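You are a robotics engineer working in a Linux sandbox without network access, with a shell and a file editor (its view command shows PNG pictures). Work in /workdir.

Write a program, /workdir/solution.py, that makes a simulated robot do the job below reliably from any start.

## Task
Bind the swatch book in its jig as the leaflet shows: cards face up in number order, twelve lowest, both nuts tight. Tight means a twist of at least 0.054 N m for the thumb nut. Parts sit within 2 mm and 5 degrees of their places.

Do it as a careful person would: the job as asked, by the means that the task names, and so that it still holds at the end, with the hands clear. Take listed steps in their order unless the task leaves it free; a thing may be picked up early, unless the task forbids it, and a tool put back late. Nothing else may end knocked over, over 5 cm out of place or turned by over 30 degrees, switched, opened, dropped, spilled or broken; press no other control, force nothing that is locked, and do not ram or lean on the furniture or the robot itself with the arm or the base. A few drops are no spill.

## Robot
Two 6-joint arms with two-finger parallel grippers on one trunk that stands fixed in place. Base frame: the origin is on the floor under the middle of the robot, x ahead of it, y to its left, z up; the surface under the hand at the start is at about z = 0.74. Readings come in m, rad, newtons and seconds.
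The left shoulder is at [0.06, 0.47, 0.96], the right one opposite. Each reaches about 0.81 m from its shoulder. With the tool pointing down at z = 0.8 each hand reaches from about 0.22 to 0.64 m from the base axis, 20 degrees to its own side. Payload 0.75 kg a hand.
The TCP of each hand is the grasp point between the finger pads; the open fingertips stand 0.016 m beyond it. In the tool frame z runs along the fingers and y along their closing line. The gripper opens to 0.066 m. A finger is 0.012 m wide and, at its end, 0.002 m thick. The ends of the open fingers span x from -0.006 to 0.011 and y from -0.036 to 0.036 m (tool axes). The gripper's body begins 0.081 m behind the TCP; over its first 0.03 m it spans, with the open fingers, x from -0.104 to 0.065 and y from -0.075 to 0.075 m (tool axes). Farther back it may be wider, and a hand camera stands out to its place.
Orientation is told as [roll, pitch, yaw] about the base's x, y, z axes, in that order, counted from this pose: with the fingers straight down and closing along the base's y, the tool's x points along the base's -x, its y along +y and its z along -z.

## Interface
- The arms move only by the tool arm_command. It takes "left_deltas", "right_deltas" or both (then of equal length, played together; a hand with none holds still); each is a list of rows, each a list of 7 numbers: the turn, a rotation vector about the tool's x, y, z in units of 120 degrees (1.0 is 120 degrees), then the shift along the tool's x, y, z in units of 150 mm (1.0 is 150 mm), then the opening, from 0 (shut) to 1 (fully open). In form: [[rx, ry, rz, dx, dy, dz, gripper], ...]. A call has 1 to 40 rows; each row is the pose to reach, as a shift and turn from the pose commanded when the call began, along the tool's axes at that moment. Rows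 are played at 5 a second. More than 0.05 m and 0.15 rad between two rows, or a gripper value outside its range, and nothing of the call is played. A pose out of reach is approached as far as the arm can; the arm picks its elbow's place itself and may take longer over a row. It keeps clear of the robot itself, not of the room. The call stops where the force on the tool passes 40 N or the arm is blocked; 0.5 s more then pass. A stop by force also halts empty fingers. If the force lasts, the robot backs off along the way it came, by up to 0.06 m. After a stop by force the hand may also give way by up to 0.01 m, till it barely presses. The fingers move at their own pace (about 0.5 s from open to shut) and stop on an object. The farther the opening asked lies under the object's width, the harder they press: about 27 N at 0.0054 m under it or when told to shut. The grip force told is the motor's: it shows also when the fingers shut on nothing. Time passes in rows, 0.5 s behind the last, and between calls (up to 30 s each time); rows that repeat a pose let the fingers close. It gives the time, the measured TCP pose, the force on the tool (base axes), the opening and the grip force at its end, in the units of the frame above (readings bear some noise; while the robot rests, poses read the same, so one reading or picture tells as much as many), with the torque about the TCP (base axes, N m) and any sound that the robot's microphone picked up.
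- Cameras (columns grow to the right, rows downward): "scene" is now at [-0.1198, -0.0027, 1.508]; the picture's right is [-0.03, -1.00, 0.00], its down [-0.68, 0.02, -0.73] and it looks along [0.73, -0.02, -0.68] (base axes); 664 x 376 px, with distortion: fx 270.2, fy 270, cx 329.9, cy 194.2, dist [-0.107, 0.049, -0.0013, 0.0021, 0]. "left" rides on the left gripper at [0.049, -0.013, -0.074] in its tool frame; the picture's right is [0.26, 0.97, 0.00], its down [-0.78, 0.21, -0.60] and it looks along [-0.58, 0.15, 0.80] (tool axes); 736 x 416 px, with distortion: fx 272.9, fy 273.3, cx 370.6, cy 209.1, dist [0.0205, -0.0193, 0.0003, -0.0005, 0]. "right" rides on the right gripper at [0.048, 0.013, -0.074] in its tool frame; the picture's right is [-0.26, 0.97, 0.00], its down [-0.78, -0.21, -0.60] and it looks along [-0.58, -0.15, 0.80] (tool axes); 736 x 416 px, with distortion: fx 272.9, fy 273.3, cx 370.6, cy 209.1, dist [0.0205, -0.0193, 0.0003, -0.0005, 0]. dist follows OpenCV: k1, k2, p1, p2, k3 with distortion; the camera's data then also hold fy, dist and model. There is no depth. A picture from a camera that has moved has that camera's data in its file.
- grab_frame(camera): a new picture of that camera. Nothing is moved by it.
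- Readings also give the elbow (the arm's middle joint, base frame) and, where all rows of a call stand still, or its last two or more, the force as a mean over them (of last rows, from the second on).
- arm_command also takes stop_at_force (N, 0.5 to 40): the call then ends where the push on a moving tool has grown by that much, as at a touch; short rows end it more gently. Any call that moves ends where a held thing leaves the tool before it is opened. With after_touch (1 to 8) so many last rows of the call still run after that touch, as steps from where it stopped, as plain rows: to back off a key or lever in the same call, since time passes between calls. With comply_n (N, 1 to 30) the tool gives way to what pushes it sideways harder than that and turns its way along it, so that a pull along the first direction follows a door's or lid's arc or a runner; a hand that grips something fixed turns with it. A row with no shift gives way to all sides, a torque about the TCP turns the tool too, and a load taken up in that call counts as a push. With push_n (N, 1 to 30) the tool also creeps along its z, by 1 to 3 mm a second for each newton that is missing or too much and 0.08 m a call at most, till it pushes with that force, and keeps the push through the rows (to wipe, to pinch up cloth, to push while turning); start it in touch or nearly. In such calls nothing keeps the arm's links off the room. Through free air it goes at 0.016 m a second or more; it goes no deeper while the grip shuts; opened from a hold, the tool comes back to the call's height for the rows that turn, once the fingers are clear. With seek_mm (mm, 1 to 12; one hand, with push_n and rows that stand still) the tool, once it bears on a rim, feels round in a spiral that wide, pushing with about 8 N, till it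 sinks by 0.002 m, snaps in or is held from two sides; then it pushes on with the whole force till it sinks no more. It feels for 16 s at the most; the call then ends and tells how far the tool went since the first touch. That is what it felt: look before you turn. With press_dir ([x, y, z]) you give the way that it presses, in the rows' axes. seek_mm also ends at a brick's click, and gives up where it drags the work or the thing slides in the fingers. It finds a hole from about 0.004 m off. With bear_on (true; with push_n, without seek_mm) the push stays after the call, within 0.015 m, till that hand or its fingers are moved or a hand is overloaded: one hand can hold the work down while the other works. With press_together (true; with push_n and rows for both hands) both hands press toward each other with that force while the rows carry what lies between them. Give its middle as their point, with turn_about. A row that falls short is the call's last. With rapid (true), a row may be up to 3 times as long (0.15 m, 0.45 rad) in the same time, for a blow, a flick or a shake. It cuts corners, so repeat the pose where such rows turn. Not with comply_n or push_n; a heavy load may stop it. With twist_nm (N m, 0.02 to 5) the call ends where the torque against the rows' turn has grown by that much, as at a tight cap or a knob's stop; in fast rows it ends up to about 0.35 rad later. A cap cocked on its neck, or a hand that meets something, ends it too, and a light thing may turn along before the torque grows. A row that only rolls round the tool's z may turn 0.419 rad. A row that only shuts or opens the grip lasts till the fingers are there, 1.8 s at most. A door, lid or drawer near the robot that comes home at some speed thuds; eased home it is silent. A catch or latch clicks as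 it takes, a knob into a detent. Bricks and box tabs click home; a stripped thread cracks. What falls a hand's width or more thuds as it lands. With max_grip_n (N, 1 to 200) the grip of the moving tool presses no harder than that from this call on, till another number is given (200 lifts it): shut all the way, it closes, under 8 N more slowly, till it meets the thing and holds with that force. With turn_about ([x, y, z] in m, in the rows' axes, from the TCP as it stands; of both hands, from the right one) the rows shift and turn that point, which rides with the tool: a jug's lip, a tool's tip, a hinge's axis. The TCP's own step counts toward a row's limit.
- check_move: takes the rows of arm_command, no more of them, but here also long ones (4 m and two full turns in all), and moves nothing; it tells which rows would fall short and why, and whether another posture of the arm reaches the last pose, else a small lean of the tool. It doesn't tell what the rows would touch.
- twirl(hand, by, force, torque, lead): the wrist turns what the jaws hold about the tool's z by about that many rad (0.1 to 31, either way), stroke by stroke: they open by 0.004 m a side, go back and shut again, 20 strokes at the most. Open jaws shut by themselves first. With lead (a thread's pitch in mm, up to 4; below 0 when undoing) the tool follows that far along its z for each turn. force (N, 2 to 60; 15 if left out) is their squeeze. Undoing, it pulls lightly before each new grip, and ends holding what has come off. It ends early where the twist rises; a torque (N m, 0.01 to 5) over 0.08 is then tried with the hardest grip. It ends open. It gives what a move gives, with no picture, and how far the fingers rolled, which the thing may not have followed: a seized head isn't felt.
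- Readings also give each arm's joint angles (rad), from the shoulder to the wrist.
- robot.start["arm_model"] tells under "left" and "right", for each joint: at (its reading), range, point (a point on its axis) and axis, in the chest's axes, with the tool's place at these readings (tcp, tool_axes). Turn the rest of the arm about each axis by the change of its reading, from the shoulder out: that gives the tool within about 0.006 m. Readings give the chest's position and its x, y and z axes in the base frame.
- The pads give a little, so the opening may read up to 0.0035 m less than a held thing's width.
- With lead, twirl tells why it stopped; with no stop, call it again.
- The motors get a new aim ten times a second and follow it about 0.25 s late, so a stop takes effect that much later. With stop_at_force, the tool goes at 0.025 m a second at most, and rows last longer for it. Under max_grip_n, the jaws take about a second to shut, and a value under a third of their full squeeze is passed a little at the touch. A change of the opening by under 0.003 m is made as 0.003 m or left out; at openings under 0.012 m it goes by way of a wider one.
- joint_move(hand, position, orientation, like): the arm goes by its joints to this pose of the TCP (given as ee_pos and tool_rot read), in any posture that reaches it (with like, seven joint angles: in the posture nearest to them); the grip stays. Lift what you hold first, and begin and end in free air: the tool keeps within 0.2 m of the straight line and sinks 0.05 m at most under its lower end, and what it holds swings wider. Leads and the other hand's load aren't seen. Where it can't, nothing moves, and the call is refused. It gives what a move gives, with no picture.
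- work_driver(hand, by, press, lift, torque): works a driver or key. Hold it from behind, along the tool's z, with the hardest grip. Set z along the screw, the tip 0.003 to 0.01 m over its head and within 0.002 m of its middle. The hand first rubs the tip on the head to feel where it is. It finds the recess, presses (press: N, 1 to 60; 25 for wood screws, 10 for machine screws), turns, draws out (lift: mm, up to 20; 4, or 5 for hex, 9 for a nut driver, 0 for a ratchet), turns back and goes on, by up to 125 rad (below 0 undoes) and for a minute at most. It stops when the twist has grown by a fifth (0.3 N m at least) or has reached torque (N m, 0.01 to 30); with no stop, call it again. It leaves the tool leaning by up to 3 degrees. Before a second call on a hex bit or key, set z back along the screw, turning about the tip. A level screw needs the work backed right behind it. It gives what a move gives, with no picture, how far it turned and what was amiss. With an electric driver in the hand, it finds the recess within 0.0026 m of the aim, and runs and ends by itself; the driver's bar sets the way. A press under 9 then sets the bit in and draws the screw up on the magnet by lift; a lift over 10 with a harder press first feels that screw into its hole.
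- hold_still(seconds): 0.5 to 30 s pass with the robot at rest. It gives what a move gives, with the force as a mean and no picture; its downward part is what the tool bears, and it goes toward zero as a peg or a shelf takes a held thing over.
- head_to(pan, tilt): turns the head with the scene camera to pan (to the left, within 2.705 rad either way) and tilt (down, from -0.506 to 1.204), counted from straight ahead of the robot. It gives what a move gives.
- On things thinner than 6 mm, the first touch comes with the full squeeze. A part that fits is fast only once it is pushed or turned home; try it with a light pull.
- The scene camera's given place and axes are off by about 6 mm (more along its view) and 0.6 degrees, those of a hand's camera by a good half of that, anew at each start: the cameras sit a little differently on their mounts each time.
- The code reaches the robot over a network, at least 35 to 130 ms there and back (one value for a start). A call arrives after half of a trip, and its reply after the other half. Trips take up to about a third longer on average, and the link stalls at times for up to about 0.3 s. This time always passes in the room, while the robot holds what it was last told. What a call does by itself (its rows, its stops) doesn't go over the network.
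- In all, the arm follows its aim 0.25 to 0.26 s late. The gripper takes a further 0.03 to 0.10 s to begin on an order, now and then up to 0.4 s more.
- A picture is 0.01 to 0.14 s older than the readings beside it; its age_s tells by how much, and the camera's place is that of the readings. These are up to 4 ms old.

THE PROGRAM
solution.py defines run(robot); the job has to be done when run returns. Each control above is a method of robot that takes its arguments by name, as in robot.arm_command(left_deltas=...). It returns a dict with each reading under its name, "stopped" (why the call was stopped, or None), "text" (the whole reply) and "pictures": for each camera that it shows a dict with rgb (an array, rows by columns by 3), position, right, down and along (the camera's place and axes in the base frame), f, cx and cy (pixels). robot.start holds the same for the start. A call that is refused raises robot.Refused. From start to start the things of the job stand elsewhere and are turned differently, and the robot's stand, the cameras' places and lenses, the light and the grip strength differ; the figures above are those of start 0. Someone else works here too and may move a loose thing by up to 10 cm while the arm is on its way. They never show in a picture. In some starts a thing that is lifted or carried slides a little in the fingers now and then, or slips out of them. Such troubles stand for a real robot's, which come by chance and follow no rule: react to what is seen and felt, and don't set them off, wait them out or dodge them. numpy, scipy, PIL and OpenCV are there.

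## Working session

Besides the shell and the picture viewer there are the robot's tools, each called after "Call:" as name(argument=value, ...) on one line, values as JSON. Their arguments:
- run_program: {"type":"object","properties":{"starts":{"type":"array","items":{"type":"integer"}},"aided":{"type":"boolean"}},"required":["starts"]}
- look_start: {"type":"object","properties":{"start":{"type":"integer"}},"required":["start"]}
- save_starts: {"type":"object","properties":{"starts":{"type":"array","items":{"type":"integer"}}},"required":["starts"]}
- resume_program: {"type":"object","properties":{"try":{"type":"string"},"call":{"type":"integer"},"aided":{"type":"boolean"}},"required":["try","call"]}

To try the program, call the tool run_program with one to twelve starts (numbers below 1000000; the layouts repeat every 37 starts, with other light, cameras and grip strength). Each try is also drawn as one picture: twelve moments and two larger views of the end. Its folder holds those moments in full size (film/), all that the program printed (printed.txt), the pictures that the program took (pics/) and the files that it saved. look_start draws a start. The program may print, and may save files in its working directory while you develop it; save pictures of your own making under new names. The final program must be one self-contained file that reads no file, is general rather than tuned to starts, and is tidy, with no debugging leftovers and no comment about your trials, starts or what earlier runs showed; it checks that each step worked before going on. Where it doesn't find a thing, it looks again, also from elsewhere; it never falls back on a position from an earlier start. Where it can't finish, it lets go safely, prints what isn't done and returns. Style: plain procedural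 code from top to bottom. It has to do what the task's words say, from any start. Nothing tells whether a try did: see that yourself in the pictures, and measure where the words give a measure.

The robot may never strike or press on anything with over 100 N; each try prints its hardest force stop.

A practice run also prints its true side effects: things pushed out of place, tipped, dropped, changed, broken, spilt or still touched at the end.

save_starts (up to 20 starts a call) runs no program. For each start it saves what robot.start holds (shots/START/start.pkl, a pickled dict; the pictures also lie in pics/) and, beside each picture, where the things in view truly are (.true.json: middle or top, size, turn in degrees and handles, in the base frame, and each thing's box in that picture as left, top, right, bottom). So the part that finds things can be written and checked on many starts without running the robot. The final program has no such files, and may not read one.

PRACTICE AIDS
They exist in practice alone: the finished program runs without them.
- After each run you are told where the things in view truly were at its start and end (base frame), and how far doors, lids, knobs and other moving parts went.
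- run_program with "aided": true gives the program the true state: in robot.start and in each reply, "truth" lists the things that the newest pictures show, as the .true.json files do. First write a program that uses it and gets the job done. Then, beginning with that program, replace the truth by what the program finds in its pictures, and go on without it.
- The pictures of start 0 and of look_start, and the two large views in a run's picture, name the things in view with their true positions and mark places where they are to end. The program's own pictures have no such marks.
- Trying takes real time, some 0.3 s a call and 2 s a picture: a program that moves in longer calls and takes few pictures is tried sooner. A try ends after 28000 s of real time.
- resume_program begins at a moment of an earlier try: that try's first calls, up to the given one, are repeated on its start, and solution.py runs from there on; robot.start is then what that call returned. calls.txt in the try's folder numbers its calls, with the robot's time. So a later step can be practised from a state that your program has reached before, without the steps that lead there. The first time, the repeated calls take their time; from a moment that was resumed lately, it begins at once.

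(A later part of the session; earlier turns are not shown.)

```bash
cd /workdir; cat t61.py; echo ----; cat t62.py; echo ----; ls runs/051_start312 | head; head -30 runs/051_start312/calls.txt | cut -c1-220; cat runs/051_start312/printed.txt | head -40
```

```text
from off import *
run='051_start312';job=job_at(run,9999);nut=job.nuts[1]
job.jig.T=level_pose(.438,.011,TABLE+JIG_BASE,92*DEG)
for p in job.parts[:-1]: p.T=seats(job,p)[0];p.placed=True
job.nuts[0].T[2,3]=seated_height(job);print([desc(b.T) for b in job.boards])
job.boards[1].T=shifted(job.boards[1].T,x=-.06)
arm=job.arms[1];P(job,run,1364,.066)
for yaw in (0,.3,1,2,-1):
    nut.T=level_pose(.368,-.281,BOARD_TOP+.01,yaw)
    g=plan_grasp(job,nut,grasps(job,nut,[0.0]),seats(job,nut))
    print(yaw,g and (g.arm.side,g.total,np.degrees(roll_and_lean(g.arm,nut.T@g.hand)[0])))
    if not g:
        book.pick=lambda job,t,g:(print('  aside',g.arm.side,g.total,np.degrees(roll_and_lean(g.arm,nut.T@g.hand)[0]),tilt_of(g.hand)/DEG),setattr(job,'g',g));book.set_down=lambda job,arm,spot:print('  ->',desc(spot))
        put_aside(job,nut,seats(job,nut),[0.0]);g=job.g
    a=g.arm;goal=shifted(nut.T@g.hand,z=g.rise+HOVER);w=joint_way(a,[aloft(a.T),aloft(goal),goal],.03);print('  end miss',off_by(goal,true_pose(a,w[-1])),len(w),np.degrees(w[-1]))
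print()
for n in (1362,1364):
    v=P(job,run,n,.066);nut.T=level_pose(.368,-.281,BOARD_TOP+.01,0);nut.face=UP;print(book.sight(job,v,nut),desc(nut.T),nut.face,nut.shape is NUT)
nut.T=level_pose(.368,-.281,BOARD_TOP+.01,0);nut.face=UP
r,vs=preplay(job,run,(1362,1364),book.close_look,nut,nut.T,.04,opening=.066);print(r,desc(nut.T),nut.face,nut.shape is NUT)
for yaw in (0,.3):
    nut.T=level_pose(.368,-.281,BOARD_TOP+.01,yaw);nut.face=-UP
    put_aside(job,nut);g=job.g
    a=g.arm;goal=shifted(nut.T@g.hand,z=g.rise+HOVER);w=joint_way(a,[aloft(a.T),aloft(goal),goal],.03);print('  end miss',off_by(goal,true_pose(a,w[-1])),len(w),np.degrees(w[-1]),desc(true_pose(a,w[-1])))
print(np.degrees(a.limits))
----
from off import *
run='051_start312';job=job_at(run,9999);nut=job.nuts[1];arm=job.arms[1]
print('errors',arm.errors[:3]*1e3,np.degrees(arm.errors[3:12]))
job.boards[1].T=shifted(job.boards[1].T,x=-.06)
for n in (1345,1360,1362,1364,1367):
    p=json.load(open(glob.glob(f'runs/{run}/pics/{n}_*.json')[0]));T=camera_pose(p)@inv(arm.nominal_mount);P(job,run,n,.066);q=arm.q
    qf=q.copy();qf[3]=wrap(q[3]+np.pi);qf[4]=-q[4];qf[5]=wrap(q[5]+np.pi);qf=inverse(arm,T,qf)
    print(n,np.degrees(q).round(),desc(true_pose(arm,q)),'| flipped',np.degrees(qf).round(),desc(true_pose(arm,qf)),round(off_by(T,forward(arm,qf)[0]),4))
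----
calls.txt
film
film.png
log.pkl
log.txt
pics
printed.txt
solution.py
1 2.6 s arm_command
2 3.4 s arm_command
3 3.5 s grab_frame
4 7.1 s arm_command
5 8.0 s arm_command
6 8.1 s grab_frame
7 10.7 s arm_command
8 10.8 s grab_frame
9 12.8 s arm_command
10 12.8 s grab_frame
11 15.3 s arm_command
12 15.4 s grab_frame
13 20.1 s arm_command
14 20.1 s grab_frame
15 21.8 s arm_command
16 21.8 s grab_frame
17 24.3 s arm_command
18 24.4 s grab_frame
19 27.7 s arm_command
20 27.7 s grab_frame
21 31.0 s arm_command
22 31.0 s grab_frame
23 34.5 s arm_command
24 34.5 s grab_frame
25 37.4 s arm_command
26 37.5 s grab_frame
27 41.9 s arm_command
28 41.9 s grab_frame
29 44.6 s arm_command
30 44.6 s grab_frame
stopped in row 5 (right hand): the held thing left the tool; trying again
the fingers have missed the card 5; trying again
the spine bar does not go into its place; trying again
the spine bar does not lie in its place; trying again
the second nut is not where it was; trying again
the second nut is not where it was; trying again
the second nut is not where it was; trying again
the second nut is not where it was; trying again
the second nut is not where it was; trying again
the second nut is not where it was; trying again
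the second nut is not where it was; trying again
the second nut is not where it was; trying again
the second nut is not where it was; trying again
the second nut is not where it was; trying again
the second nut is not where it was; trying again
Stopped: the second nut is not where it was.  Not done: second nut
```

```bash
cd /workdir; cat src/h_hand.py
```

```text
# ---------------------------------------------------------------- handling

def nut_in_hand(arm, seen):
    """One picture hardly tells how far off a nut is: it has kept its height in the fingers or has slid straight down."""
    ray = seen[:3, 3] - arm.mount[:3, 3]
    level = shifted(seen, *ray * (arm.in_hand[2, 3] - seen[2, 3]) / ray[2])
    across = level[0, 3] - arm.in_hand[0, 3]
    return shifted(level, *-ray * across / ray[0]) if across > 1.3 * MM else level


def fit_in_hand(job, arm):
    """Measure how the hand holds its thing.  Gives the view, with the thing masked out."""
    view, thing = hand_view(arm), arm.held
    doubt = np.r_[3 * MM, 0.4 * MM + 0.02 * abs(arm.in_hand[0, 3]), 1.5 * MM, 1.5 * DEG, 3 * DEG, 1.5 * DEG]
    fits = [fit_thing(job, [view], thing, arm.T @ arm.in_hand, doubt, True)]
    if fits[0].score < SURE:
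        slips = [pose(np.array(shift) * MM) for shift in ((5, 0, 0), (-5, 0, 0), (0, 0, 5), (0, 0, -5))]
        if thing not in job.nuts:
            slips += [pose(TIP, turn((0, angle * DEG, 0))) @ pose(-TIP) for angle in (-24, -12, 12, 24)]
        fits[0].score += 0.06
        fits = ranked(fits + [fit_thing(job, [view], thing, arm.T @ slip @ arm.in_hand, doubt, True) for slip in slips])
    unmoved = thing not in job.nuts and off_by(fits[0].T, arm.T @ arm.in_hand, corners_of(thing.shape)) < 2.5 * MM
    if fits[0].score + 0.1 * unmoved < 0.62:
        raise Trouble(f"the hand does not show the {thing.name} as it should")
    seen = inv(arm.T) @ fits[0].T
    arm.in_hand = nut_in_hand(arm, seen) if thing.shape is NUT else seen
    mask_out(view, apply(fits[0].T, corners_of(thing.shape)), 3)
    arm.view = view
    return view


def way_out(job, arm, thing):
    """The shortest slide within the arm's reach that brings a gripped thing out from under others."""
    face = apply(thing.T, footprint(thing.shape))
    below = [other for other in job.things if other.shape not in (CARD, FRONT) or other.placed or other is thing]
    for length, angle in itertools.product(np.arange(0, 60, 5) * MM, ALL_ROUND):
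        slide = length * np.array([np.cos(angle), np.sin(angle), 0])
        if np.all(ground(job, face + slide, 1 * MM + 2 * MM * (length > 0), below) < face[:, 2] + 3 * MM) \
                and strain(arm, shifted(arm.T, *slide), 0.0) < np.inf:
            return slide
    return np.zeros(3)


def reach_for(job, thing, grasp):
    """Look at a thing from above its grasp, and bring the fingers down to that."""
    arm, planned, shape, upturned = grasp.arm, thing.T, thing.shape, is_upturned(thing)
    choose_opening(arm, grasp.opening)
    travel(job, arm, shifted(planned @ grasp.hand, z=grasp.rise + HOVER))
    if thing in job.parts:
        if not sight(job, view_of(job, arm, thing), thing):
            raise Trouble(f"the {thing.name} is not where it was")
        tips = apply(grasp.hand, finger_points(grasp.opening)[:9])
        if thing.shape is not shape or is_upturned(thing) != upturned or off_by(planned, thing.T, tips) > 6 * MM:
            raise Moved(f"the {thing.name} lies a little differently")
    hand = thing.T @ grasp.hand
    creep(arm, over(hand, grasp.rise + 17 * MM), 5 * MM)
    settle(arm, over(hand, grasp.rise + 5 * MM), (1.0 if thing in job.nuts or thing.placed else 1.5) * MM)
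    lower(arm, hand)


def is_gripping(arm, width):
    return -4.5 * MM < arm.opening - width < 2.5 * MM


def take_hold(job, thing, grasp):
    reach_for(job, thing, grasp)
    set_grip(grasp.arm, 0, thing.shape.force)
    if not is_gripping(grasp.arm, grasp.width):
        job.misses.append(finger_tips(thing.T @ grasp.hand, grasp.opening))
        raise Trouble(f"the fingers have missed the {thing.name}")


def lift(job, arm):
    """Raise the held thing straight up until it is clear of what is beside it."""
    creep(arm, shifted(arm.T, z=max(15 * MM, headroom(job, arm, arm.T, 3 * MM) + 6 * MM)), 5 * MM, free=False)


def pick(job, thing, grasp):
    arm = grasp.arm
    take_hold(job, thing, grasp)
    slide = way_out(job, arm, thing)
    arm.held, arm.in_hand, arm.grasp = thing, inv(grasp.hand), grasp
    arm.in_hand[[0, 2], 3] = (inv(arm.T) @ thing.T)[[0, 2], 3]
    arm.origin, thing.T = shifted(thing.T, *slide), None
    if slide.any():
        creep(arm, shifted(arm.T, *slide[:2], 1 * MM), free=False)
    lift(job, arm)
    fit_in_hand(job, arm)


def let_go(arm, rise=35 * MM):
    """Open the fingers and draw them straight up."""
    if arm.held:
        arm.held.T, arm.held = arm.T @ arm.in_hand, None
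    set_grip(arm, max(arm.grip, arm.opening + 10 * MM))
    move(arm, shifted(arm.T, z=rise), step=8 * MM)


def find_tipped(job, nut):
    """Find a nut that was let go so steeply that it has tipped onto its side, or onto an end."""
    middle = apply(nut.T, -UP * nut.shape.thick / 2)
    nut.shape, yaw = (LYING_NUT, np.arctan2(nut.T[1, 2], nut.T[0, 2])) if nut.shape is NUT else (NUT, 0.0)
    nut.T = level_pose(*middle[:2], ground(job, middle[None], without=[nut])[0] + nut.shape.thick, yaw)
    locate(job, nut)


def set_down(job, arm, spot):
    thing = arm.held
    travel(job, arm, shifted(spot @ inv(arm.in_hand), z=25 * MM))
    fit_in_hand(job, arm)
    hand = within_reach(arm, spot @ inv(arm.in_hand), spot[:3, 3])
    creep(arm, shifted(hand, z=16 * MM), 5 * MM)
    settle(arm, shifted(hand, z=8 * MM), 2 * MM)
    lower(arm, hand)
    let_go(arm)
    thing.face = (spot @ inv(arm.origin))[:3, :3] @ thing.face
    if tilt_of(spot) > 30 * DEG:
        find_tipped(job, thing)
        return
    thing.T = level_pose(*thing.T[:2, 3], spot[2, 3], yaw_of(thing.T))
    if not sight(job, view_of(job, arm, thing), thing):
        raise Trouble(f"the {thing.name} does not lie where it was put")


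def rake(job, thing):
    """Press the shut fingertips on a small part that lies too far off to be gripped, and draw it toward the robot."""
    point, face = thing.T[:3, 3], apply(thing.T, footprint(thing.shape))
    arm = nearer_arm(job, point)
    hand = leant_into_reach(arm, hand_pose(point + UP * 2 * MM, facing_yaw(arm, point)), point)
    reach_for(job, thing, Record(arm=arm, hand=inv(thing.T) @ hand, opening=0.0, rise=6 * MM))
    way = min(([-0.08, y, 0] for y in (0, 0.035, -0.035)), key=lambda way: ground(job, face + way, 5 * MM, [thing]).max())
    pressing = shifted(arm.T, z=-9 * MM)
    move(arm, pressing, shifted(pressing, *way), step=4 * MM)
    let_go(arm)
    thing.T = shifted(thing.T, *0.8 * np.array(way))
    locate(job, thing)


def topple(job, bar):
    """Push the bar over, where it has come to stand on its edge."""
    push = plan_grasp(job, bar, grasps(job, bar), [bar.T])
    if not push:
        raise Trouble("there is no way to push the spine bar over")
    reach_for(job, bar, push)
    move(push.arm, shifted(push.arm.T, *1.8 * (bar.T[:3, 3] - apply(push.arm.T, TIP))[:2]), step=4 * MM)
    let_go(push.arm)
    locate(job, bar)


def righting_turns(thing):
    """The turns after which a part may be put down: those that bring its face the nearest to the top."""
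    ways = (UPTURNED_NUT if is_upturned(thing) else thing.shape).turns
    heights = [turned[2, :3] @ thing.T[:3, :3].T @ thing.face for turned in ways]
    return [turned for turned, height in zip(ways, heights) if height > max(heights) - 0.5]


def put_aside(job, thing, goals=None, leans=LEANS):
    """Move a part to a free spot; with goals, to one from which a new grasp takes it there."""
    if thing.shape is STANDING_BAR:
        topple(job, thing)
        raise Moved(f"the {thing.name} has been pushed over")
    yaws = [yaw_of(thing.T)] if thing in job.nuts else [yaw_of(job.jig.T), yaw_of(thing.T)]
    handy = nearer_arm(job, thing.T[:3, 3]).shoulder * (1, 0.6, 1) + (0.28, 0, 0)
    if goals and job.front.placed:
        handy = job.jig.T[:3, 3]
    spots = [(cost + norm(spot[:2, 3] - handy[:2]) + 0.2 * k, spot) for k, yaw in enumerate(yaws)
             for cost, spot in free_spots(job, thing, yaw)]
    tried, choice, here, plain = [], None, thing.T, grasps(job, thing)
    options = grasps(job, thing, UPTURNED_NUT.leans, UPTURNED_NUT.grips) if is_upturned(thing) else plain
    for _, spot in sorted(spots, key=lambda spot: spot[0]):
        if any(off_by(spot, other, HOLES) < 0.035 for other in tried + [here]) or len(tried) > 15:
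            continue
        tried.append(spot)
        ends = [spot @ turned for turned in righting_turns(thing)]
        grasp = plan_grasp(job, thing, options, ends, landing=True)
        if not grasp and not choice and (thing.shape is LYING_NUT or is_upturned(thing)):
            as_it_lies = plan_grasp(job, thing, plain, [spot], landing=True)
            choice = as_it_lies and (as_it_lies, spot)
        if grasp:
            thing.T = spot
            onward = goals is None or plan_grasp(job, thing, grasps(job, thing, leans), goals)
            thing.T = here
            if onward or not choice:
                choice = grasp, ends[grasp.goal]
            if onward:
                break
    if not choice and thing.shape in (BAR, NUT) and here[0, 3] > 0.5:
        rake(job, thing)
        raise Moved(f"the {thing.name} has been drawn nearer")
    if not choice:
        raise Trouble(f"there is no way to take the {thing.name}")
    pick(job, thing, choice[0])
    set_down(job, choice[0].arm, choice[1])


def put_back(job, arm):
    """Lay the held thing where it came from or, if it lay badly there, on a free spot near by."""
    spot, grasp, arm.origin = arm.origin, arm.grasp, None
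    if tilt_of(spot) > 4 * DEG or spot[2, 3] > ON_RAILS + 15 * MM or arm.held.shape is NUT:
        spots = sorted((free for _, free in free_spots(job, arm.held, yaw_of(spot))), key=lambda free: off_by(free, spot))
        spot = next((free for free in spots if strain(arm, free @ grasp.hand, HOVER) < np.inf), spot)
    lift(job, arm)
    travel(job, arm, shifted(spot @ grasp.hand, z=25 * MM))
    lower(arm, shifted(spot @ grasp.hand, z=1 * MM))


def free_hands(job):
    """Try once to put back what a hand still holds, and draw the open hands up."""
    for arm in job.arms:
        if arm.held and arm.origin is not None:
            set_grip(arm, 0, arm.held.shape.force)
            if is_gripping(arm, arm.grasp.width):
                put_back(job, arm)
        if arm.grip == 0 or apply(arm.T, TIP)[2] < FREE_AIR - 10 * MM:
            let_go(arm)


def persist(job, thing, step, *arguments, attempts):
    """Try a step with a thing until it works.  After a mishap the hands are freed and the thing is looked for."""
    upset, losses = False, 0
    while True:
        try:
            if upset:
                recover(job, thing)
            return step(job, *arguments)
        except MISHAPS as trouble:
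            upset, losses = not isinstance(trouble, Moved), losses + isinstance(trouble, Lost)
            attempts -= 1 if upset else 0.5
            if attempts <= 0 or losses == 2:
                raise
            if upset:
                print(f"{trouble}; trying again")


def recover(job, thing):
    free_hands(job)
    if thing is job.jig or thing in job.parts:
        locate_book(job)
    if job.bar.placed and thing in job.nuts:
        square_book(job)
    if thing in job.parts and not thing.placed:
        locate_board(job, min(job.boards, key=lambda board: off_by(board.T, thing.T)))
        locate(job, thing)
```

```bash
cd /workdir; cat src/g_plan.py; cat off.py | head -70; cat pl.py
```

```text
# ---------------------------------------------------------------- planning grasps

# Points on one finger (y from its inner face) and on the gripper's body, in the tool frame.
FINGER_SECTIONS = ((15.5, (-1, 3.5, 8.3), 2.3), (10, (-3, 3.5, 9.5), 4.8), (2, (-6, 2, 11), 8), (-8, (-9.5, 2, 13), 12),
                   (-20, (-14, -4, 6, 16), 17), (-35, (-19, -7, 6, 19), 24), (-50, (-24, -8, 10, 30), 30))
FINGER_POINTS = np.array([(x, y, z) for z, xs, out in FINGER_SECTIONS for x in xs for y in (0, out / 2, out)]) * MM
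BODY_POINTS = np.array([(x, y, z) for x in (-104, -70, -35, 0, 35, 65) for y in range(-75, 76, 25) for z in (-81, -111)]
                       + [(x, y, -68) for x in (35, 50, 65) for y in (-30, 0, 30)]) * MM
HOVER = 30 * MM                                 # of the fingertips over a thing, for a last look
LEANS = np.arange(-50, 51, 5) * DEG


def ground(job, points, margin=0.0, without=()):
    """The height of whatever stands on the table at or within a margin of the points."""
    heights, flat = np.full(points.shape[:-1], TABLE), points[..., :2].reshape(-1, 2)
    for thing in job.things:
        if thing.T is None or thing in without \
                or norm(np.clip(thing.T[:2, 3], flat.min(0), flat.max(0)) - thing.T[:2, 3]) > thing.shape.radius + margin:
            continue
        into = inv(thing.T[:2, :2]).T
        for z, box in thing.shape.tops:
            origin = apply(thing.T, UP * z)
            local = (points[..., :2] - origin[:2]) @ into
            top = origin[2] + local @ thing.T[2, :2]
            heights = np.where(inside(local[..., 0], local[..., 1], box, margin), np.maximum(heights, top), heights)
    return heights


def footprint(shape, spacing=4 * MM):
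    """Points all over a part's face."""
    xs, ys = (np.linspace(*ends, int(np.ptp(ends) / spacing) + 1) for ends in shape.box.reshape(2, 2))
    return np.array([(x, y, 0.0) for x in xs for y in ys])


def finger_points(opening):
    return np.vstack([(FINGER_POINTS + (0, opening / 2, 0)) * (1, side, 1) for side in (1, -1)])


def finger_tips(hand, opening):
    return apply(hand, TIP + np.outer((0.5, -0.5), (0, opening, 0)))


def is_clear(job, points, margin, without=()):
    return np.all(points[:, 2] > ground(job, points, margin, without) - 0.6 * MM)


def headroom(job, arm, T, margin):
    """How far a hand at T would have to rise for itself and its load to clear what stands within a margin."""
    load = apply(arm.in_hand, footprint(arm.held.shape, 10 * MM) - UP * arm.held.shape.thick)
    points = apply(T, np.vstack([load, finger_points(arm.opening), BODY_POINTS]))
    return (ground(job, points, margin, [job.leaflet]) - points[:, 2]).max()


def crowding(job, thing, hand, width, opening):
    """A cost that grows as the fingers near other things or places where they missed; endless if the hand would hit."""
    stack, tips = book_of(job)[1:] * thing.placed, finger_tips(hand, opening)
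    spread, shut = (apply(hand, finger_points(gap)) for gap in (opening, width))
    if is_clear(job, apply(hand, BODY_POINTS) - UP * 8 * MM, 12 * MM):
        for cost, margin in ((0.0, 5 * MM), (1.0, 3.2 * MM), (2.5, 1.9 * MM), (4.0, 0.9 * MM)):
            if is_clear(job, np.vstack([spread, shut]), margin, stack + [thing]) \
                    and is_clear(job, spread, min(margin, 2.9 * MM), stack):
                return cost + 2.0 * sum(norm(tips[:, None] - missed, axis=2).min() < 7 * MM for missed in job.misses)
    return np.inf


def strain(arm, hand, rise):
    """A cost that grows as the arm nears its limits at a pose and up to a rise above it; endless beyond them."""
    farthest = max(stretch(arm, hand), stretch(arm, shifted(hand, z=rise)))
    failures = sum(norm(wrist_centre(hand) - place) < 0.025 for place in arm.shortfalls)
    if farthest > REACH or too_near(hand) or failures > 1 or abs(rolled := roll_and_lean(arm, hand)[0]) > 165 * DEG:
        return np.inf
    away, sense = wrist_centre(hand) - arm.shoulder, np.sign(arm.axes[0, 2])
    q = joints_for(arm, hand, np.r_[sense * np.arctan2(away[1], away[0]), arm.home[1:3], 0, arm.home[4], -sense * rolled])
    if off_by(hand, true_pose(arm, q)) > 0.5 * MM or q[1] > arm.limits[1, 1] - 1.5 * DEG or q[4] < 12 * DEG \
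            or abs(q[5]) > 168 * DEG:
        return np.inf
    return max(0.0, farthest - REACH + 0.025) / 0.012 + max(0.0, 30 * DEG - q[4]) / (10 * DEG) + (rolled / np.pi) ** 2 \
        + 5.0 * failures


def within_reach(arm, hand, pivot):
    """A hand pose, pitched a little about its closing line through a pivot if the arm is too short for it."""
    for angle in np.array([0, 3, -3, 6, -6, 9, -9]) * DEG:
        pitched = pose(pivot, turn(hand[:3, 1] * angle)) @ pose(-pivot) @ hand
        if strain(arm, pitched, 15 * MM) < np.inf:
            return pitched
    raise Trouble(f"the {arm.held.name} has shifted too far in the fingers")


def grasps(job, thing, leans=LEANS, grips=None):
    """All ways to take a thing that the arms are long enough for, in its own frame, the best first."""
    options = []
    for hold, lean in itertools.product(grips or thing.shape.grips, leans):
        across = turn(UP * hold.yaw)[:, 1]
        for rank, depth in enumerate(hold.depths):
            tips = pose(hold.at + UP * (4.7 * MM * abs(np.sin(lean)) - depth), hold.slant)
            hand = tips @ hand_pose(np.zeros(3), hold.yaw, across * lean) @ pose(UP * hold.inset)
            if thing.shape is NUT:
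                hand = hand @ pose(TIP - NUT_AXIS)
            cost = hold.cost + 0.7 * rank + (lean / (22 * DEG)) ** 2
            options += [Record(arm=arm, hand=hand, width=hold.width, opening=hold.opening, firm=hold.firm,
                               depth=depth, rise=max(depth, 6 * MM), cost=cost, effort=None)
                        for arm in job.arms if stretch(arm, thing.T @ hand) < REACH]
    return sorted(options, key=lambda option: option.cost)


def weigh_pickup(job, thing, option):
    """Work out, once, what it costs to get the fingers to a grasp and how far they open for it."""
    if option.effort is None:
        hand, option.effort = thing.T @ option.hand, np.inf
        start = strain(option.arm, hand, option.rise + HOVER)
        for extra, opening in ((0.0, option.opening), (1.3, option.width + 6 * MM)):
            if start + extra < option.effort:
                effort = start + extra + crowding(job, thing, hand, option.width, opening)
                if effort < option.effort:
                    option.effort, option.opening = effort, opening
    return option.effort


def plan_grasp(job, thing, options, goals, landing=False):
    """The best of the grasps with which the hand also gets to one of the goals; or None.

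    With landing, the thing is only set down at the goal, where the fingers need room too and must be level.
    """
    best, least, patience = None, np.inf, 40
    for option in options:
        if option.cost >= least or not patience:
            break
        arm = option.arm
        hands = [goal @ option.hand for goal in goals]
        ends = [k for k, hand in enumerate(hands)
                if stretch(arm, hand) < REACH and (abs(hand[2, 1]) < 0.3 if landing else option.firm)]
        if not ends or option.cost + weigh_pickup(job, thing, option) >= least:
            continue
        patience -= landing
        for k in ends:
            cost = option.cost + option.effort + strain(arm, hands[k], 0.06)
            if cost < least and not (landing and crowding(job, thing, hands[k], option.width, option.opening) > 1):
                best, least = Record(**vars(option), goal=k, total=cost), cost
    return best


def free_spots(job, thing, yaw):
    """Poses at which a part would lie flat and free on the boards, on the cards or on the book's front cover."""
    shape, spots = thing.shape, []
    loose = [other for other in job.parts if not other.placed and other is not thing]
    sheets, small = ([other for other in loose if (other.shape in (CARD, FRONT)) == flat] for flat in (True, False))
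    areas = [(board.T, board.shape.box - np.sign(board.shape.box) * 19 * MM) for board in job.boards]
    areas += [(job.front.T, rectangle(22, 0, 15, 0))] * job.front.placed
    centres = np.vstack([apply(T, footprint(Record(box=box), 14 * MM)) for T, box in areas])
    face = footprint(shape, 5 * MM if shape.box is PLATE else 3 * MM)
    points = centres[:, None] + apply(level_pose(0, 0, 0, yaw), face)
    levels = ground(job, points, 7 * MM, [thing]).max(1)
    borne = ground(job, points, -1.5 * MM, [thing]) > levels[:, None] - 1 * MM
    on_cards, crowded = ((ground(job, points, margin, set(job.things) - set(others)) > TABLE).any(1)
                         for margin, others in ((12 * MM, sheets), (16 * MM, small)))
    spread = 0.4 * shape.box[1::2] + (8 * MM * (shape is BACK), 0)
    quarters = [np.all(face[:, :2] * signs > spread, axis=1) for signs in itertools.product((1, -1), repeat=2)]
    free = (levels > TABLE + 3 * MM) & ~crowded & (~on_cards | (shape is BACK))
    for centre, level, touching, covering in zip(centres[free], levels[free], borne[free], on_cards[free]):
        if all(touching[quarter].any() for quarter in quarters):
            spots.append((0.2 * covering - 0.1 * touching.mean(), level_pose(*centre[:2], level + shape.thick, yaw)))
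    return spots


# offline replay helpers
from show import *
import dev
dev.log=lambda *a:None
_L={}
def LOG(run):
    if run not in _L: _L.clear();_L[run]=pickle.load(open(f'/workdir/runs/{run}/log.pkl','rb'))
    return _L[run]
def job_at(run,call):
    L=LOG(run);c=max([k for k in L['ck'] if k<=call] or [min(L['ck'])]);job=restore(None,run,c);job.by={t.name:t for t in job.things};return job
def V(run,k): return load_view(LOG(run)['views'][k])
def replay(job,run,ks,f,*a):
    vs=[V(run,k) for k in ks];it=iter(vs);VIEWS.append(dict(marks=[]))
    book.travel=lambda *a:None;book.hand_view=lambda arm:next(it)
    return f(job,*a),vs
import glob,json
VIEWS.append(dict(marks=[]))
def P(job,run,n,opening=.03):
    "view of picture n of a standalone run, with the calibration in job"
    f=glob.glob(f'/workdir/runs/{run}/pics/{n:03d}_*.png')[0];side=f.split('_')[-1][:-4];p=json.load(open(f[:-3]+'json'));arm=job.arms[side=='right']
    T=camera_pose(p)@inv(arm.nominal_mount);q=arm.home.copy()
    away=wrist_centre(T)-arm.shoulder;sense=np.sign(arm.axes[0,2]);q[0]=sense*np.arctan2(away[1],away[0]);q[5]=-sense*roll_and_lean(arm,T)[0]
    arm.q=inverse(arm,T,q);arm.T=true_pose(arm,arm.q);arm.opening=opening;assert off_by(T,forward(arm,arm.q)[0])<1e-3
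    arm.robot=Record(grab_frame=lambda camera:dict(pictures={camera:dict(p,rgb=cv2.imread(f)[...,::-1].copy())}))
    return HV(arm)
HV=book.hand_view
def preplay(job,run,ns,f,*a,opening=.03):
    it=iter(ns);vs=[];book.travel=lambda *a:None
    def hv(arm): vs.append(P(job,run,next(it),opening));return vs[-1]
    book.hand_view=hv;return f(job,*a),vs
# pl.py RUN t0 t1: pictures with call, time, camera pose
import sys,glob,os,json,numpy as np
D='runs/'+sys.argv[1];t0,t1=map(float,sys.argv[2:4])
F=sorted((int(os.path.basename(f).split('_')[0]),f) for f in glob.glob(D+'/pics/*.png') if not os.path.basename(f).startswith('000'))
G=[l.split() for l in open(D+'/calls.txt') if 'grab_frame' in l]
for (n,f),g in zip(F,G):
    if t0<=float(g[1])<=t1:
        p=json.load(open(f[:-3]+'json'));R=np.array([p['right'],p['down'],p['along']]).T;s=1 if 'right' in f else -1
        M=np.array([[-.26*s,.97,0],[-.78,-.21*s,-.6],[-.58,-.15*s,.8]]).T;Rt=R@M.T;tip=np.array(p['position'])+Rt@(np.array([.0025,0,.0155])-(.0485,.013*s,-.074))
        print(n,f.split('_')[-1][0],g[0],g[1],(tip*1e3-(0,0,740)).round(1),'yaw',round(np.degrees(np.arctan2(Rt[1,0],Rt[0,0]))),'lean',round(np.degrees(np.arccos(min(1,-Rt[2,2])))))
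```

```bash
cd /workdir; cat src/i_book.py
```

```text
# ---------------------------------------------------------------- stacking the book

def stack_height(job):
    return sum(thing.shape.thick for thing in job.things if thing.placed and thing.shape in (CARD, FRONT, BAR))


def free_posts(job):
    return HOLES[sum(nut.placed for nut in job.nuts):]


def seats(job, part):
    """The poses in which a part has its place in the book; for a nut, on the tip of a free post."""
    if part is job.back:
        return [job.jig.T @ pose(UP * (JIG_BED + THICK))]
    if part in job.nuts:
        place = free_posts(job)[0] + UP * (POST_HEIGHT + NUT_HEIGHT)
    else:
        place = HOLES.mean(0) - part.shape.marks.mean(0) + UP * (stack_height(job) + part.shape.thick)
    return [job.back.T @ pose(place) @ turned for turned in part.shape.turns]


def is_seated(job, part, tolerance=2 * MM):
    corners = corners_of(part.shape)
    misses = [apply(part.T, corners) - apply(seat, corners) for seat in seats(job, part)]
    return any(np.abs(miss[:, 2]).max() < tolerance and np.abs(miss).max() < 9 * MM for miss in misses)


def is_entered(job, part):
    """Has the part gone into the jig's pocket, or onto the posts?"""
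    if part is job.back:
        return is_seated(job, part, 2.5 * MM) and tilt_of(part.T) < 1.2 * DEG
    if part.shape in (LYING_NUT, STANDING_BAR):
        return False
    holes = apply(inv(job.back.T) @ part.T, part.shape.marks - UP * part.shape.thick)
    return norm(holes[:, None, :2] - free_posts(job)[:, :2], axis=2).min(1).max() < 3.5 * MM \
        and holes[:, 2].max() < POST_HEIGHT + (3 if part.shape is NUT else -1.2) * MM


def play_in_hole(view, hole):
    """How far a post stands from the middle of its hole in the bar, going by the dark gap at its foot."""
    out = ring_edge(np.zeros(3), 1.0, 32)[:, :3]
    out = out[out @ unit((view.T[:3, 3] - hole) * (1, 1, 0)) > -0.2]
    offsets = footprint(Record(box=rectangle(0, 0, 1.6, 1.6)), 0.2 * MM)
    offsets = offsets[norm(offsets, axis=1) < 0.85 * MM]
    post, gap = (sample(channel(view, "dark"), project(view, hole + offsets[:, None] + out * (POST_RADIUS + step)))
                 for step in (-0.3 * MM, 0.3 * MM))
    return offsets[(gap - post).mean(1).argmax()]


def sight_posts(job, view):
    """Measure where the free posts stand, and tell if they are there."""
    def merit(fit):
        return fit.support * min(1.0, fit.seen / 0.6) - off_by(fit.T, before, posts) / 0.1

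    for nut in job.nuts:
        if nut.placed:
            mask_out(view, apply(nut.T, corners_of(NUT)), 3)
    posts, before = free_posts(job), job.back.T
    shape = (barred_posts_shape if job.bar.placed else posts_shape)(posts, stack_height(job))
    doubt = np.r_[[4 * MM] * 2, (0.1 if job.bar.placed else 1) * MM, [0.2 * DEG] * 2, 1.5 * DEG]
    fits = [fit_edges([view], shape, shifted(before, x * MM, y * MM), doubt, True)
            for x, y in ((0, 0), (4, 0), (-4, 0), (0, 4), (0, -4))]
    fit = max(fits, key=merit)
    if fit.support < 0.75:
        swings = [level_pose(*HOLES.mean(0), yaw * DEG) @ pose(-HOLES.mean(0)) for yaw in (0, 3, -3)]
        fit = max([fit] + [fit_edges([view], shape, fit.T @ swing, doubt, True) for swing in swings], key=merit)
    if fit.support < 0.65 or fit.seen < 0.55:
        return False
    seen = level_pose(*fit.T[:3, 3], yaw_of(fit.T))
    if job.bar.placed:
        seen = shifted(seen, *play_in_hole(view, apply(fit.T, posts[0] + UP * stack_height(job))))
    move_along(book_of(job), before, seen)
    job.back.T = seen
    return True


def aiming_poses(job, arm, hand):
    """Poses beside a hand's pose; first those in reach from which the fingers and their load leave the goal in sight."""
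    is_back = arm.held is job.back
    if is_back:
        tops = apply(job.jig.T, [(JIG_STRIPE[0], 0, 0)])
        points = tops[None]
    else:
        tops = apply(job.back.T, free_posts(job) + UP * POST_HEIGHT)
        depths = np.linspace(0, POST_HEIGHT - stack_height(job), 6)
        points = tops[:, None] + [(x * MM, y * MM, -depth) for x in (4, -4) for y in (4, -4) for depth in depths]
    x, y, _ = apply(inv(hand), tops.mean(0))
    aside = np.sign((arm.shoulder - tops.mean(0)) @ hand[:3, 1]) * (arm.grasp.width / 2 + (38 if is_back else 30) * MM)
    steps = [hand[:3, :2] @ (x - ahead * MM, y + side * wide * aside)
             for side in (1, -1) for ahead in (30, 18) for wide in (1, 1.3)]

    def drawbacks(T):
        in_sight = unhidden(arm.view, project(arm.view, apply(arm.view.tool @ inv(T), points)))
        return strain(arm, T, 0.0) == np.inf, -min(in_sight.mean(), 0.8)

    return sorted((shifted(hand, *step - hand[:3, 2] * step[2] / hand[2, 2]) for step in steps), key=drawbacks)


def take_aim(job, arm, hand):
    """Look at the held part and at what it goes into, from beside and above the hand's pose at the entry."""
    for place in aiming_poses(job, arm, shifted(hand, z=22 * MM))[:4]:
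        travel(job, arm, place)
        view = fit_in_hand(job, arm)
        if sight(job, view, job.jig) if arm.held is job.back else sight_posts(job, view):
            return
    raise Trouble("the jig is not where it was")


def line_up(arm, hand, points, tolerance):
    """Come down to just over a pose, with some points of the held part exactly over their places."""
    move(arm, shifted(hand, z=22 * MM), step=0.015)
    creep(arm, shifted(hand, z=13 * MM))
    creep(arm, shifted(hand, z=7 * MM))
    settle(arm, shifted(hand, z=3 * MM), tolerance, points, 10)


def insert(job, arm, which):
    """Lower the held part into the jig's pocket or onto the posts."""
    part = arm.held
    marks, entry = part.shape.marks, JIG_WALLS - JIG_BED if part is job.back else POST_HEIGHT - stack_height(job)
    for _ in range(4):
        take_aim(job, arm, shifted(seats(job, part)[which], z=entry) @ inv(arm.in_hand))
        seat = seats(job, part)[which]
        mouth = shifted(seat, z=entry)
        hand = within_reach(arm, mouth @ inv(arm.in_hand), apply(mouth, marks.mean(0) - UP * part.shape.thick))
        line_up(arm, hand, apply(arm.in_hand, marks), 1.2 * MM if part is job.back else 0.7 * MM)
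        lower(arm, shifted(hand, z=-4.5 * MM), 1.2 * MM)
        fit_in_hand(job, arm)
        if apply(arm.T @ arm.in_hand, marks)[:, 2].max() < mouth[2, 3] - 2 * MM:
            break
        creep(arm, shifted(hand, z=15 * MM), 5 * MM, free=False)
    else:
        raise Trouble(f"the {part.name} does not go into its place")
    room = apply(hand, finger_points(arm.opening))[:, 2].min() - (seat[2, 3] - part.shape.thick + 1 * MM)
    lower(arm, shifted(hand, z=-min(entry, room)), 4 * MM)
    let_go(arm, max(35 * MM, 10 * MM - arm.grasp.depth))
    part.T = seat
    if not sight(job, view_of(job, arm, part), part) or not is_entered(job, part):
        raise Trouble(f"the {part.name} does not lie in its place")


def press_home(job, part):
    """Press a part down with the shut fingers if it has stuck on the posts."""
    touches = [grip(0 if part is job.bar else 30, 0, yaw, 0, (-1,), room=0) for yaw in (0, 180, 90, 270)]
    for _ in range(2):
        touch = None if is_seated(job, part) else plan_grasp(job, part, grasps(job, part, grips=touches), [part.T])
        if touch:
            reach_for(job, part, touch)
            arm, seat = touch.arm, min(seats(job, part), key=lambda seat: off_by(seat, part.T, HOLES))
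            lower(arm, shifted(arm.T, z=(seat @ touch.hand)[2, 3] - 2.5 * MM - arm.T[2, 3]))
            let_go(arm)
            part.T = seat
            if not sight(job, view_of(job, arm, part), part):
                raise Trouble(f"the {part.name} does not lie in its place")
    if not is_seated(job, part, 4 * MM):
        raise Trouble(f"the {part.name} does not go down the posts")


# ---------------------------------------------------------------- the nuts

PITCH = 0.8 * MM
THREAD_RUN = 5 * MM                             # from where a nut takes on its post down to the bar
STROKE = 160 * DEG                              # of the wrist, to either side
NUT_OPENING = 2 * NUT_RADIUS + 12 * MM
TIGHT = 0.065                                   # N m beyond the wrist's own friction
BEARING = 7 * MM                                # of the aim under a turning hand, to keep the light book down in its pocket


def seated_height(job):
    return job.back.T[2, 3] + stack_height(job) + NUT_HEIGHT


def upright_hand(arm, point, rolled):
    """The hand pointing straight down and rolled so far, with its fingertips about a point of a nut's axis."""
    return hand_pose(point, facing_yaw(arm, point) - rolled) @ pose(TIP - NUT_AXIS)


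def mismatches(job, before, after, motions):
    """How badly each of some motions of the book's top explains the change from one view to another."""
    face = apply(job.front.T, footprint(Record(box=rectangle(35, 0, 64, 58)), 1 * MM)[None])
    was, places = project(before, face), [project(after, apply(motion, face)) for motion in motions]
    seen = unhidden(before, was) & np.all([unhidden(after, pixels) for pixels in places], 0)
    old, new = (cv2.GaussianBlur(view.rgb, (0, 0), 1.5) for view in (before, after))
    return [np.abs(sample(new, pixels) - sample(old, was))[seen].sum() for pixels in places]


def has_followed(job, before, after):
    """Has the book gone with the hand between two views?  It tips about its far end, so half the way counts."""
    way = apply(after.tool, NUT_AXIS) - apply(before.tool, NUT_AXIS)
    followed, stayed = mismatches(job, before, after, [pose(way / 2), np.eye(4)])
    return followed < stayed


def has_swung(job, before, after):
    """Has the book turned about the nut between two views of that?"""
    swings = [level_pose(*after.nut, 0, yaw * DEG) @ level_pose(*-before.nut, 0, 0) for yaw in (0, 12, -12)]
    stayed, *swung = mismatches(job, before, after, swings)
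    return stayed > 0.85 * min(swung)


def comes_along(job, arm):
    """Pull lightly on the held nut, twice, and tell if the book follows it."""
    def look():
        view = hand_view(arm)
        mask_out(view, apply(arm.T @ arm.in_hand, corners_of(NUT)), 5)
        return view

    after = look()
    for _ in range(2):
        before = after
        for _ in range(3):
            if arm.T[2, 3] < before.tool[2, 3] + 2.5 * MM:
                creep(arm, shifted(before.tool, z=3.5 * MM), 1.2 * MM, free=False)
        after = look()
        if has_followed(job, before, after):
            return True
    return False


def press_on(arm, hand, about):
    """Press the held nut onto its post from a pose on the tip, with a short turn; harder as long as it stays up."""
    creep(arm, shifted(hand, z=-4 * MM), 1.2 * MM, free=False)
    move(arm, shifted(arm.T, z=-2.5 * MM))
    for _ in range(3):
        roll(arm, 0.27, about)
        if (height := arm.T[2, 3] - hand[2, 3] + 1.5 * MM) > 0.5 * MM:
            command(arm, [shifted(arm.aim, z=-min(height, 3 * MM))])


def start_nut(job, arm):
    """Set the held nut on its post.  Until it holds there, try again a little to the sides.

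    It takes only with its collar down, so one that holds nowhere is to be turned over.
    """
    nut = arm.held

    def on_tip(offset):
        middle = apply(seats(job, nut)[0], offset - UP * NUT_HEIGHT / 2)
        over_book = wrap(facing_yaw(arm, middle) - yaw_of(job.back.T) - np.pi)
        hand = upright_hand(arm, middle, np.clip(over_book - 0.4, -STROKE, STROKE - 0.8))
        held = apply(arm.in_hand, -UP * NUT_HEIGHT / 2)
        return shifted(hand, *middle - apply(hand, held)), held

    near, far = (ring_edge(np.zeros(3), radius * MM, count)[:, :3] for radius, count in ((1.2, 5), (2.2, 6)))
    for offset in [np.zeros(3), *near[::-1], *far]:
        take_aim(job, arm, on_tip(offset)[0])
        hand, held = on_tip(offset)
        if norm((held - NUT_AXIS)[:2]) > 4 * MM or tilt_of(arm.in_hand) > 6 * DEG:
            raise Trouble(f"the {nut.name} sits askew in the fingers")
        line_up(arm, hand, held, 0.5 * MM)
        origin, arm.origin = arm.origin, None   # a nut that may have taken must not be carried back
        press_on(arm, hand, held)
        pressed = arm.T
        if comes_along(job, arm):
            creep(arm, shifted(pressed, z=-1 * MM), 1.2 * MM, free=False)
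            let_go(arm, 22 * MM)
            nut.T[2, 3] = seated_height(job) + THREAD_RUN
            return
        creep(arm, shifted(arm.T, z=7 * MM), 5 * MM, free=False)
        arm.origin = origin
    nut.face = -UP
    raise Trouble(f"the {nut.name} does not take on its post")


def sight_nut(job, arm, nut):
    """Measure a nut on its post from close above, where it hardly shows against the bar.  Gives the view and its place."""
    view = hand_view(arm)
    fits = [fit_thing(job, [view], nut, nut.T, LEVEL, True)]
    if fits[0].score < FOUND:
        fits = ranked(fits + fits_around(job, view, nut))
    if fits[0].score < 0.6 or norm(fits[0].T[:2, 3] - nut.T[:2, 3]) > 8 * MM:
        nut.placed = False
        raise Trouble(f"the {nut.name} is not on its post")
    accept(nut, fits[0])
    view.nut = nut.T[:2, 3].copy()
    return view


def grip_nut(arm, nut, level):
    """Grip a nut on its post with the hand rolled back and the fingertips at a level."""
    hand = upright_hand(arm, np.r_[nut.T[:2, 3], level], -STROKE)
    if off_by(hand, arm.T, NUT_AXIS, (1, 1, 0.5)) > 0.8 * MM:
        settle(arm, hand, 0.7 * MM, NUT_AXIS, 8)
    set_grip(arm, 0)
    if not is_gripping(arm, 2 * NUT_RADIUS):
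        raise Trouble(f"the fingers have missed the {nut.name}")


def turn_nut(arm, nut, seated, twists, lead):
    """Turn a gripped nut by one stroke, in shorter steps as it nears its seat, and add the twists felt to the list.

    Tells if it has become tight.  The stroke also ends if the hand rises, as it then lifts the book.
    """
    first, to_go, level, is_tight = len(twists), (nut.T[2, 3] - seated) / PITCH * 2 * np.pi, arm.T[2, 3], False
    angle = np.clip(to_go + 6, 2.5, 2 * STROKE)
    relax(arm, lead)
    while angle > 0.05 and not is_tight and arm.T[2, 3] < level + 1.5 * MM:
        idle = np.median(twists[:max(first, len(twists) - 4)])
        step = min(angle, 0.2 if max(twists[-2:]) > idle + 0.05 else np.clip(to_go - 14, 0.8, 1.6))
        twists.append(roll(arm, step))
        angle, to_go, nut.T = angle - step, to_go - step, shifted(nut.T, z=-PITCH * step / (2 * np.pi))
        is_tight = len(twists) >= first + 4 and np.mean(twists[-4:]) > idle + TIGHT * (1.5 if to_go > 14 else 1)
    relax(arm)
    return is_tight


def tighten(job, nut):
    """Run a nut down its post, stroke by stroke, until two grips in a row have felt it tight.

    The hand's aim bears down, and leads against the way in which the strokes drag the jig.
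    """
    nut.T, nut.placed = level_pose(*apply(job.back.T, HOLES[job.nuts.index(nut)])[:2], nut.T[2, 3], 0), True
    square_book(job)
    place, seated, view = nut.T[:3, 3].copy(), seated_height(job), None
    arm = min(job.arms, key=lambda arm: stretch(arm, upright_hand(arm, place, 0)))
    choose_opening(arm, NUT_OPENING)
    travel(job, arm, upright_hand(arm, place + UP * 20 * MM, -STROKE))
    twists, tight, lead = [roll(arm, 0.4) for _ in range(6)], 0, -UP * BEARING
    for angle in (-STROKE, STROKE):
        roll_to(arm, angle, 1.0)
    for _ in range(25):
        roll_to(arm, -STROKE, 0.7)
        before, view = view, sight_nut(job, arm, nut)
        if before and has_swung(job, before, view):
            raise Trouble(f"the book has turned with the {nut.name}")
        grip_nut(arm, nut, max(nut.T[2, 3] - 7.5 * MM, seated - 6 * MM))
        tight = (tight + 1) * turn_nut(arm, nut, seated, twists, lead)
        drift = (apply(arm.T, NUT_AXIS) - nut.T[:3, 3])[:2]
        nut.T, lead[:2] = shifted(nut.T, *drift), np.clip(lead[:2] - 0.4 * drift, -3 * MM, 3 * MM)
        set_grip(arm, NUT_OPENING)
        if tight == 2:
            break
    else:
        raise Trouble(f"the {nut.name} does not become tight")
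    move_along([thing for thing in book_of(job) if thing is not nut], pose(place), pose(nut.T[:3, 3]))
    nut.T[2, 3] = seated
    let_go(arm)


# ---------------------------------------------------------------- squaring the book

COVER_SEAT = TABLE + JIG_BASE + JIG_BED + 40.5 * MM     # the height of the front cover's face


def rides_up(cover):
    """Does the book rest on a wall of the jig's pocket, going by its front cover's pose?"""
    return apply(cover, corners_of(FRONT))[:, 2].max() > COVER_SEAT + 4 * MM


def step_to_seat(job):
    """Look at the book from two sides.  Gives the step that nudges it down into the middle of the jig's pocket."""
    cover, point, views, steps = job.front, job.front.T[:3, 3], [], []
    arm = nearer_arm(job, point)
    for swing in (-80 * DEG, 80 * DEG):
        travel(job, arm, view_pose(arm, point - UP * 0.03, facing_yaw(arm, point) + swing, 0.22))
        views.append(view_of(job, arm, cover))
    fit = fit_thing(job, views, cover, cover.T, LOOSE, True)
    if fit.score > FOUND:
        cover.T = fit.T if rides_up(fit.T) else level_pose(*fit.T[:2, 3], COVER_SEAT, yaw_of(fit.T))
    for view in views:
        if sight(job, view, cover) and sight(job, view, job.jig):
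            steps.append(difference(level_pose(*job.jig.T[:2, 3], COVER_SEAT, yaw_of(job.jig.T)), cover.T))
    if not steps:
        locate(job, job.jig)
        raise Trouble("the book is not where it was")
    move_along([part for part in book_of(job)[1:] if part is not cover], job.back.T, cover.T)
    return np.mean(steps, 0)


def is_out(job, step):
    """Is the book out of the jig's pocket, going by the step to its seat?"""
    return rides_up(job.front.T) or off_by(nudged(job.front.T, step), job.front.T, corners_of(FRONT)) > 12 * MM


def shift_book(job, step):
    """Squeeze the sheets flush and nudge the book by a step.  If it is out of the pocket, it is lifted over the walls."""
    cover, lifted = job.front, is_out(job, step)
    seat = nudged(cover.T, step)
    grasp = plan_grasp(job, cover, grasps(job, cover, grips=BOOK_GRIPS), [seat])
    if not grasp:
        raise Trouble("there is no way to take the book")
    take_hold(job, cover, grasp)
    arm, hand = grasp.arm, (seat if lifted else nudged(cover.T, step)) @ grasp.hand
    if lifted:
        rise = np.clip(off_by(hand, arm.T), 10 * MM, 40 * MM)
        move(arm, shifted(arm.T, z=rise), shifted(hand, z=rise), step=6 * MM)
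    settle(arm, shifted(hand, z=8 * MM * lifted), 0.5 * MM, tries=5)
    if lifted:
        lower(arm, hand, 1.2 * MM)
    move_along(book_of(job)[1:], cover.T, hand @ inv(grasp.hand))
    cover.T = level_pose(*cover.T[:2, 3], COVER_SEAT, yaw_of(cover.T))
    let_go(arm, grasp.rise + 10 * MM)


def square_book(job, last=None):
    """See that the book lies on the jig's bed.  After the bar it is squeezed flush; then and after both nuts, centred."""
    for count in range(6):
        step = step_to_seat(job)
        centred = off_by(nudged(job.front.T, step), job.front.T, [np.zeros(3), HOLES.mean(0)]) < 1.25 * MM
        may_rest = (count or last is not job.bar) and (centred or count > 2 or last not in (job.bar, job.nuts[1]))
        if may_rest and not is_out(job, step):
            return
        shift_book(job, step)
    raise Trouble("the book does not go down into the jig")
```

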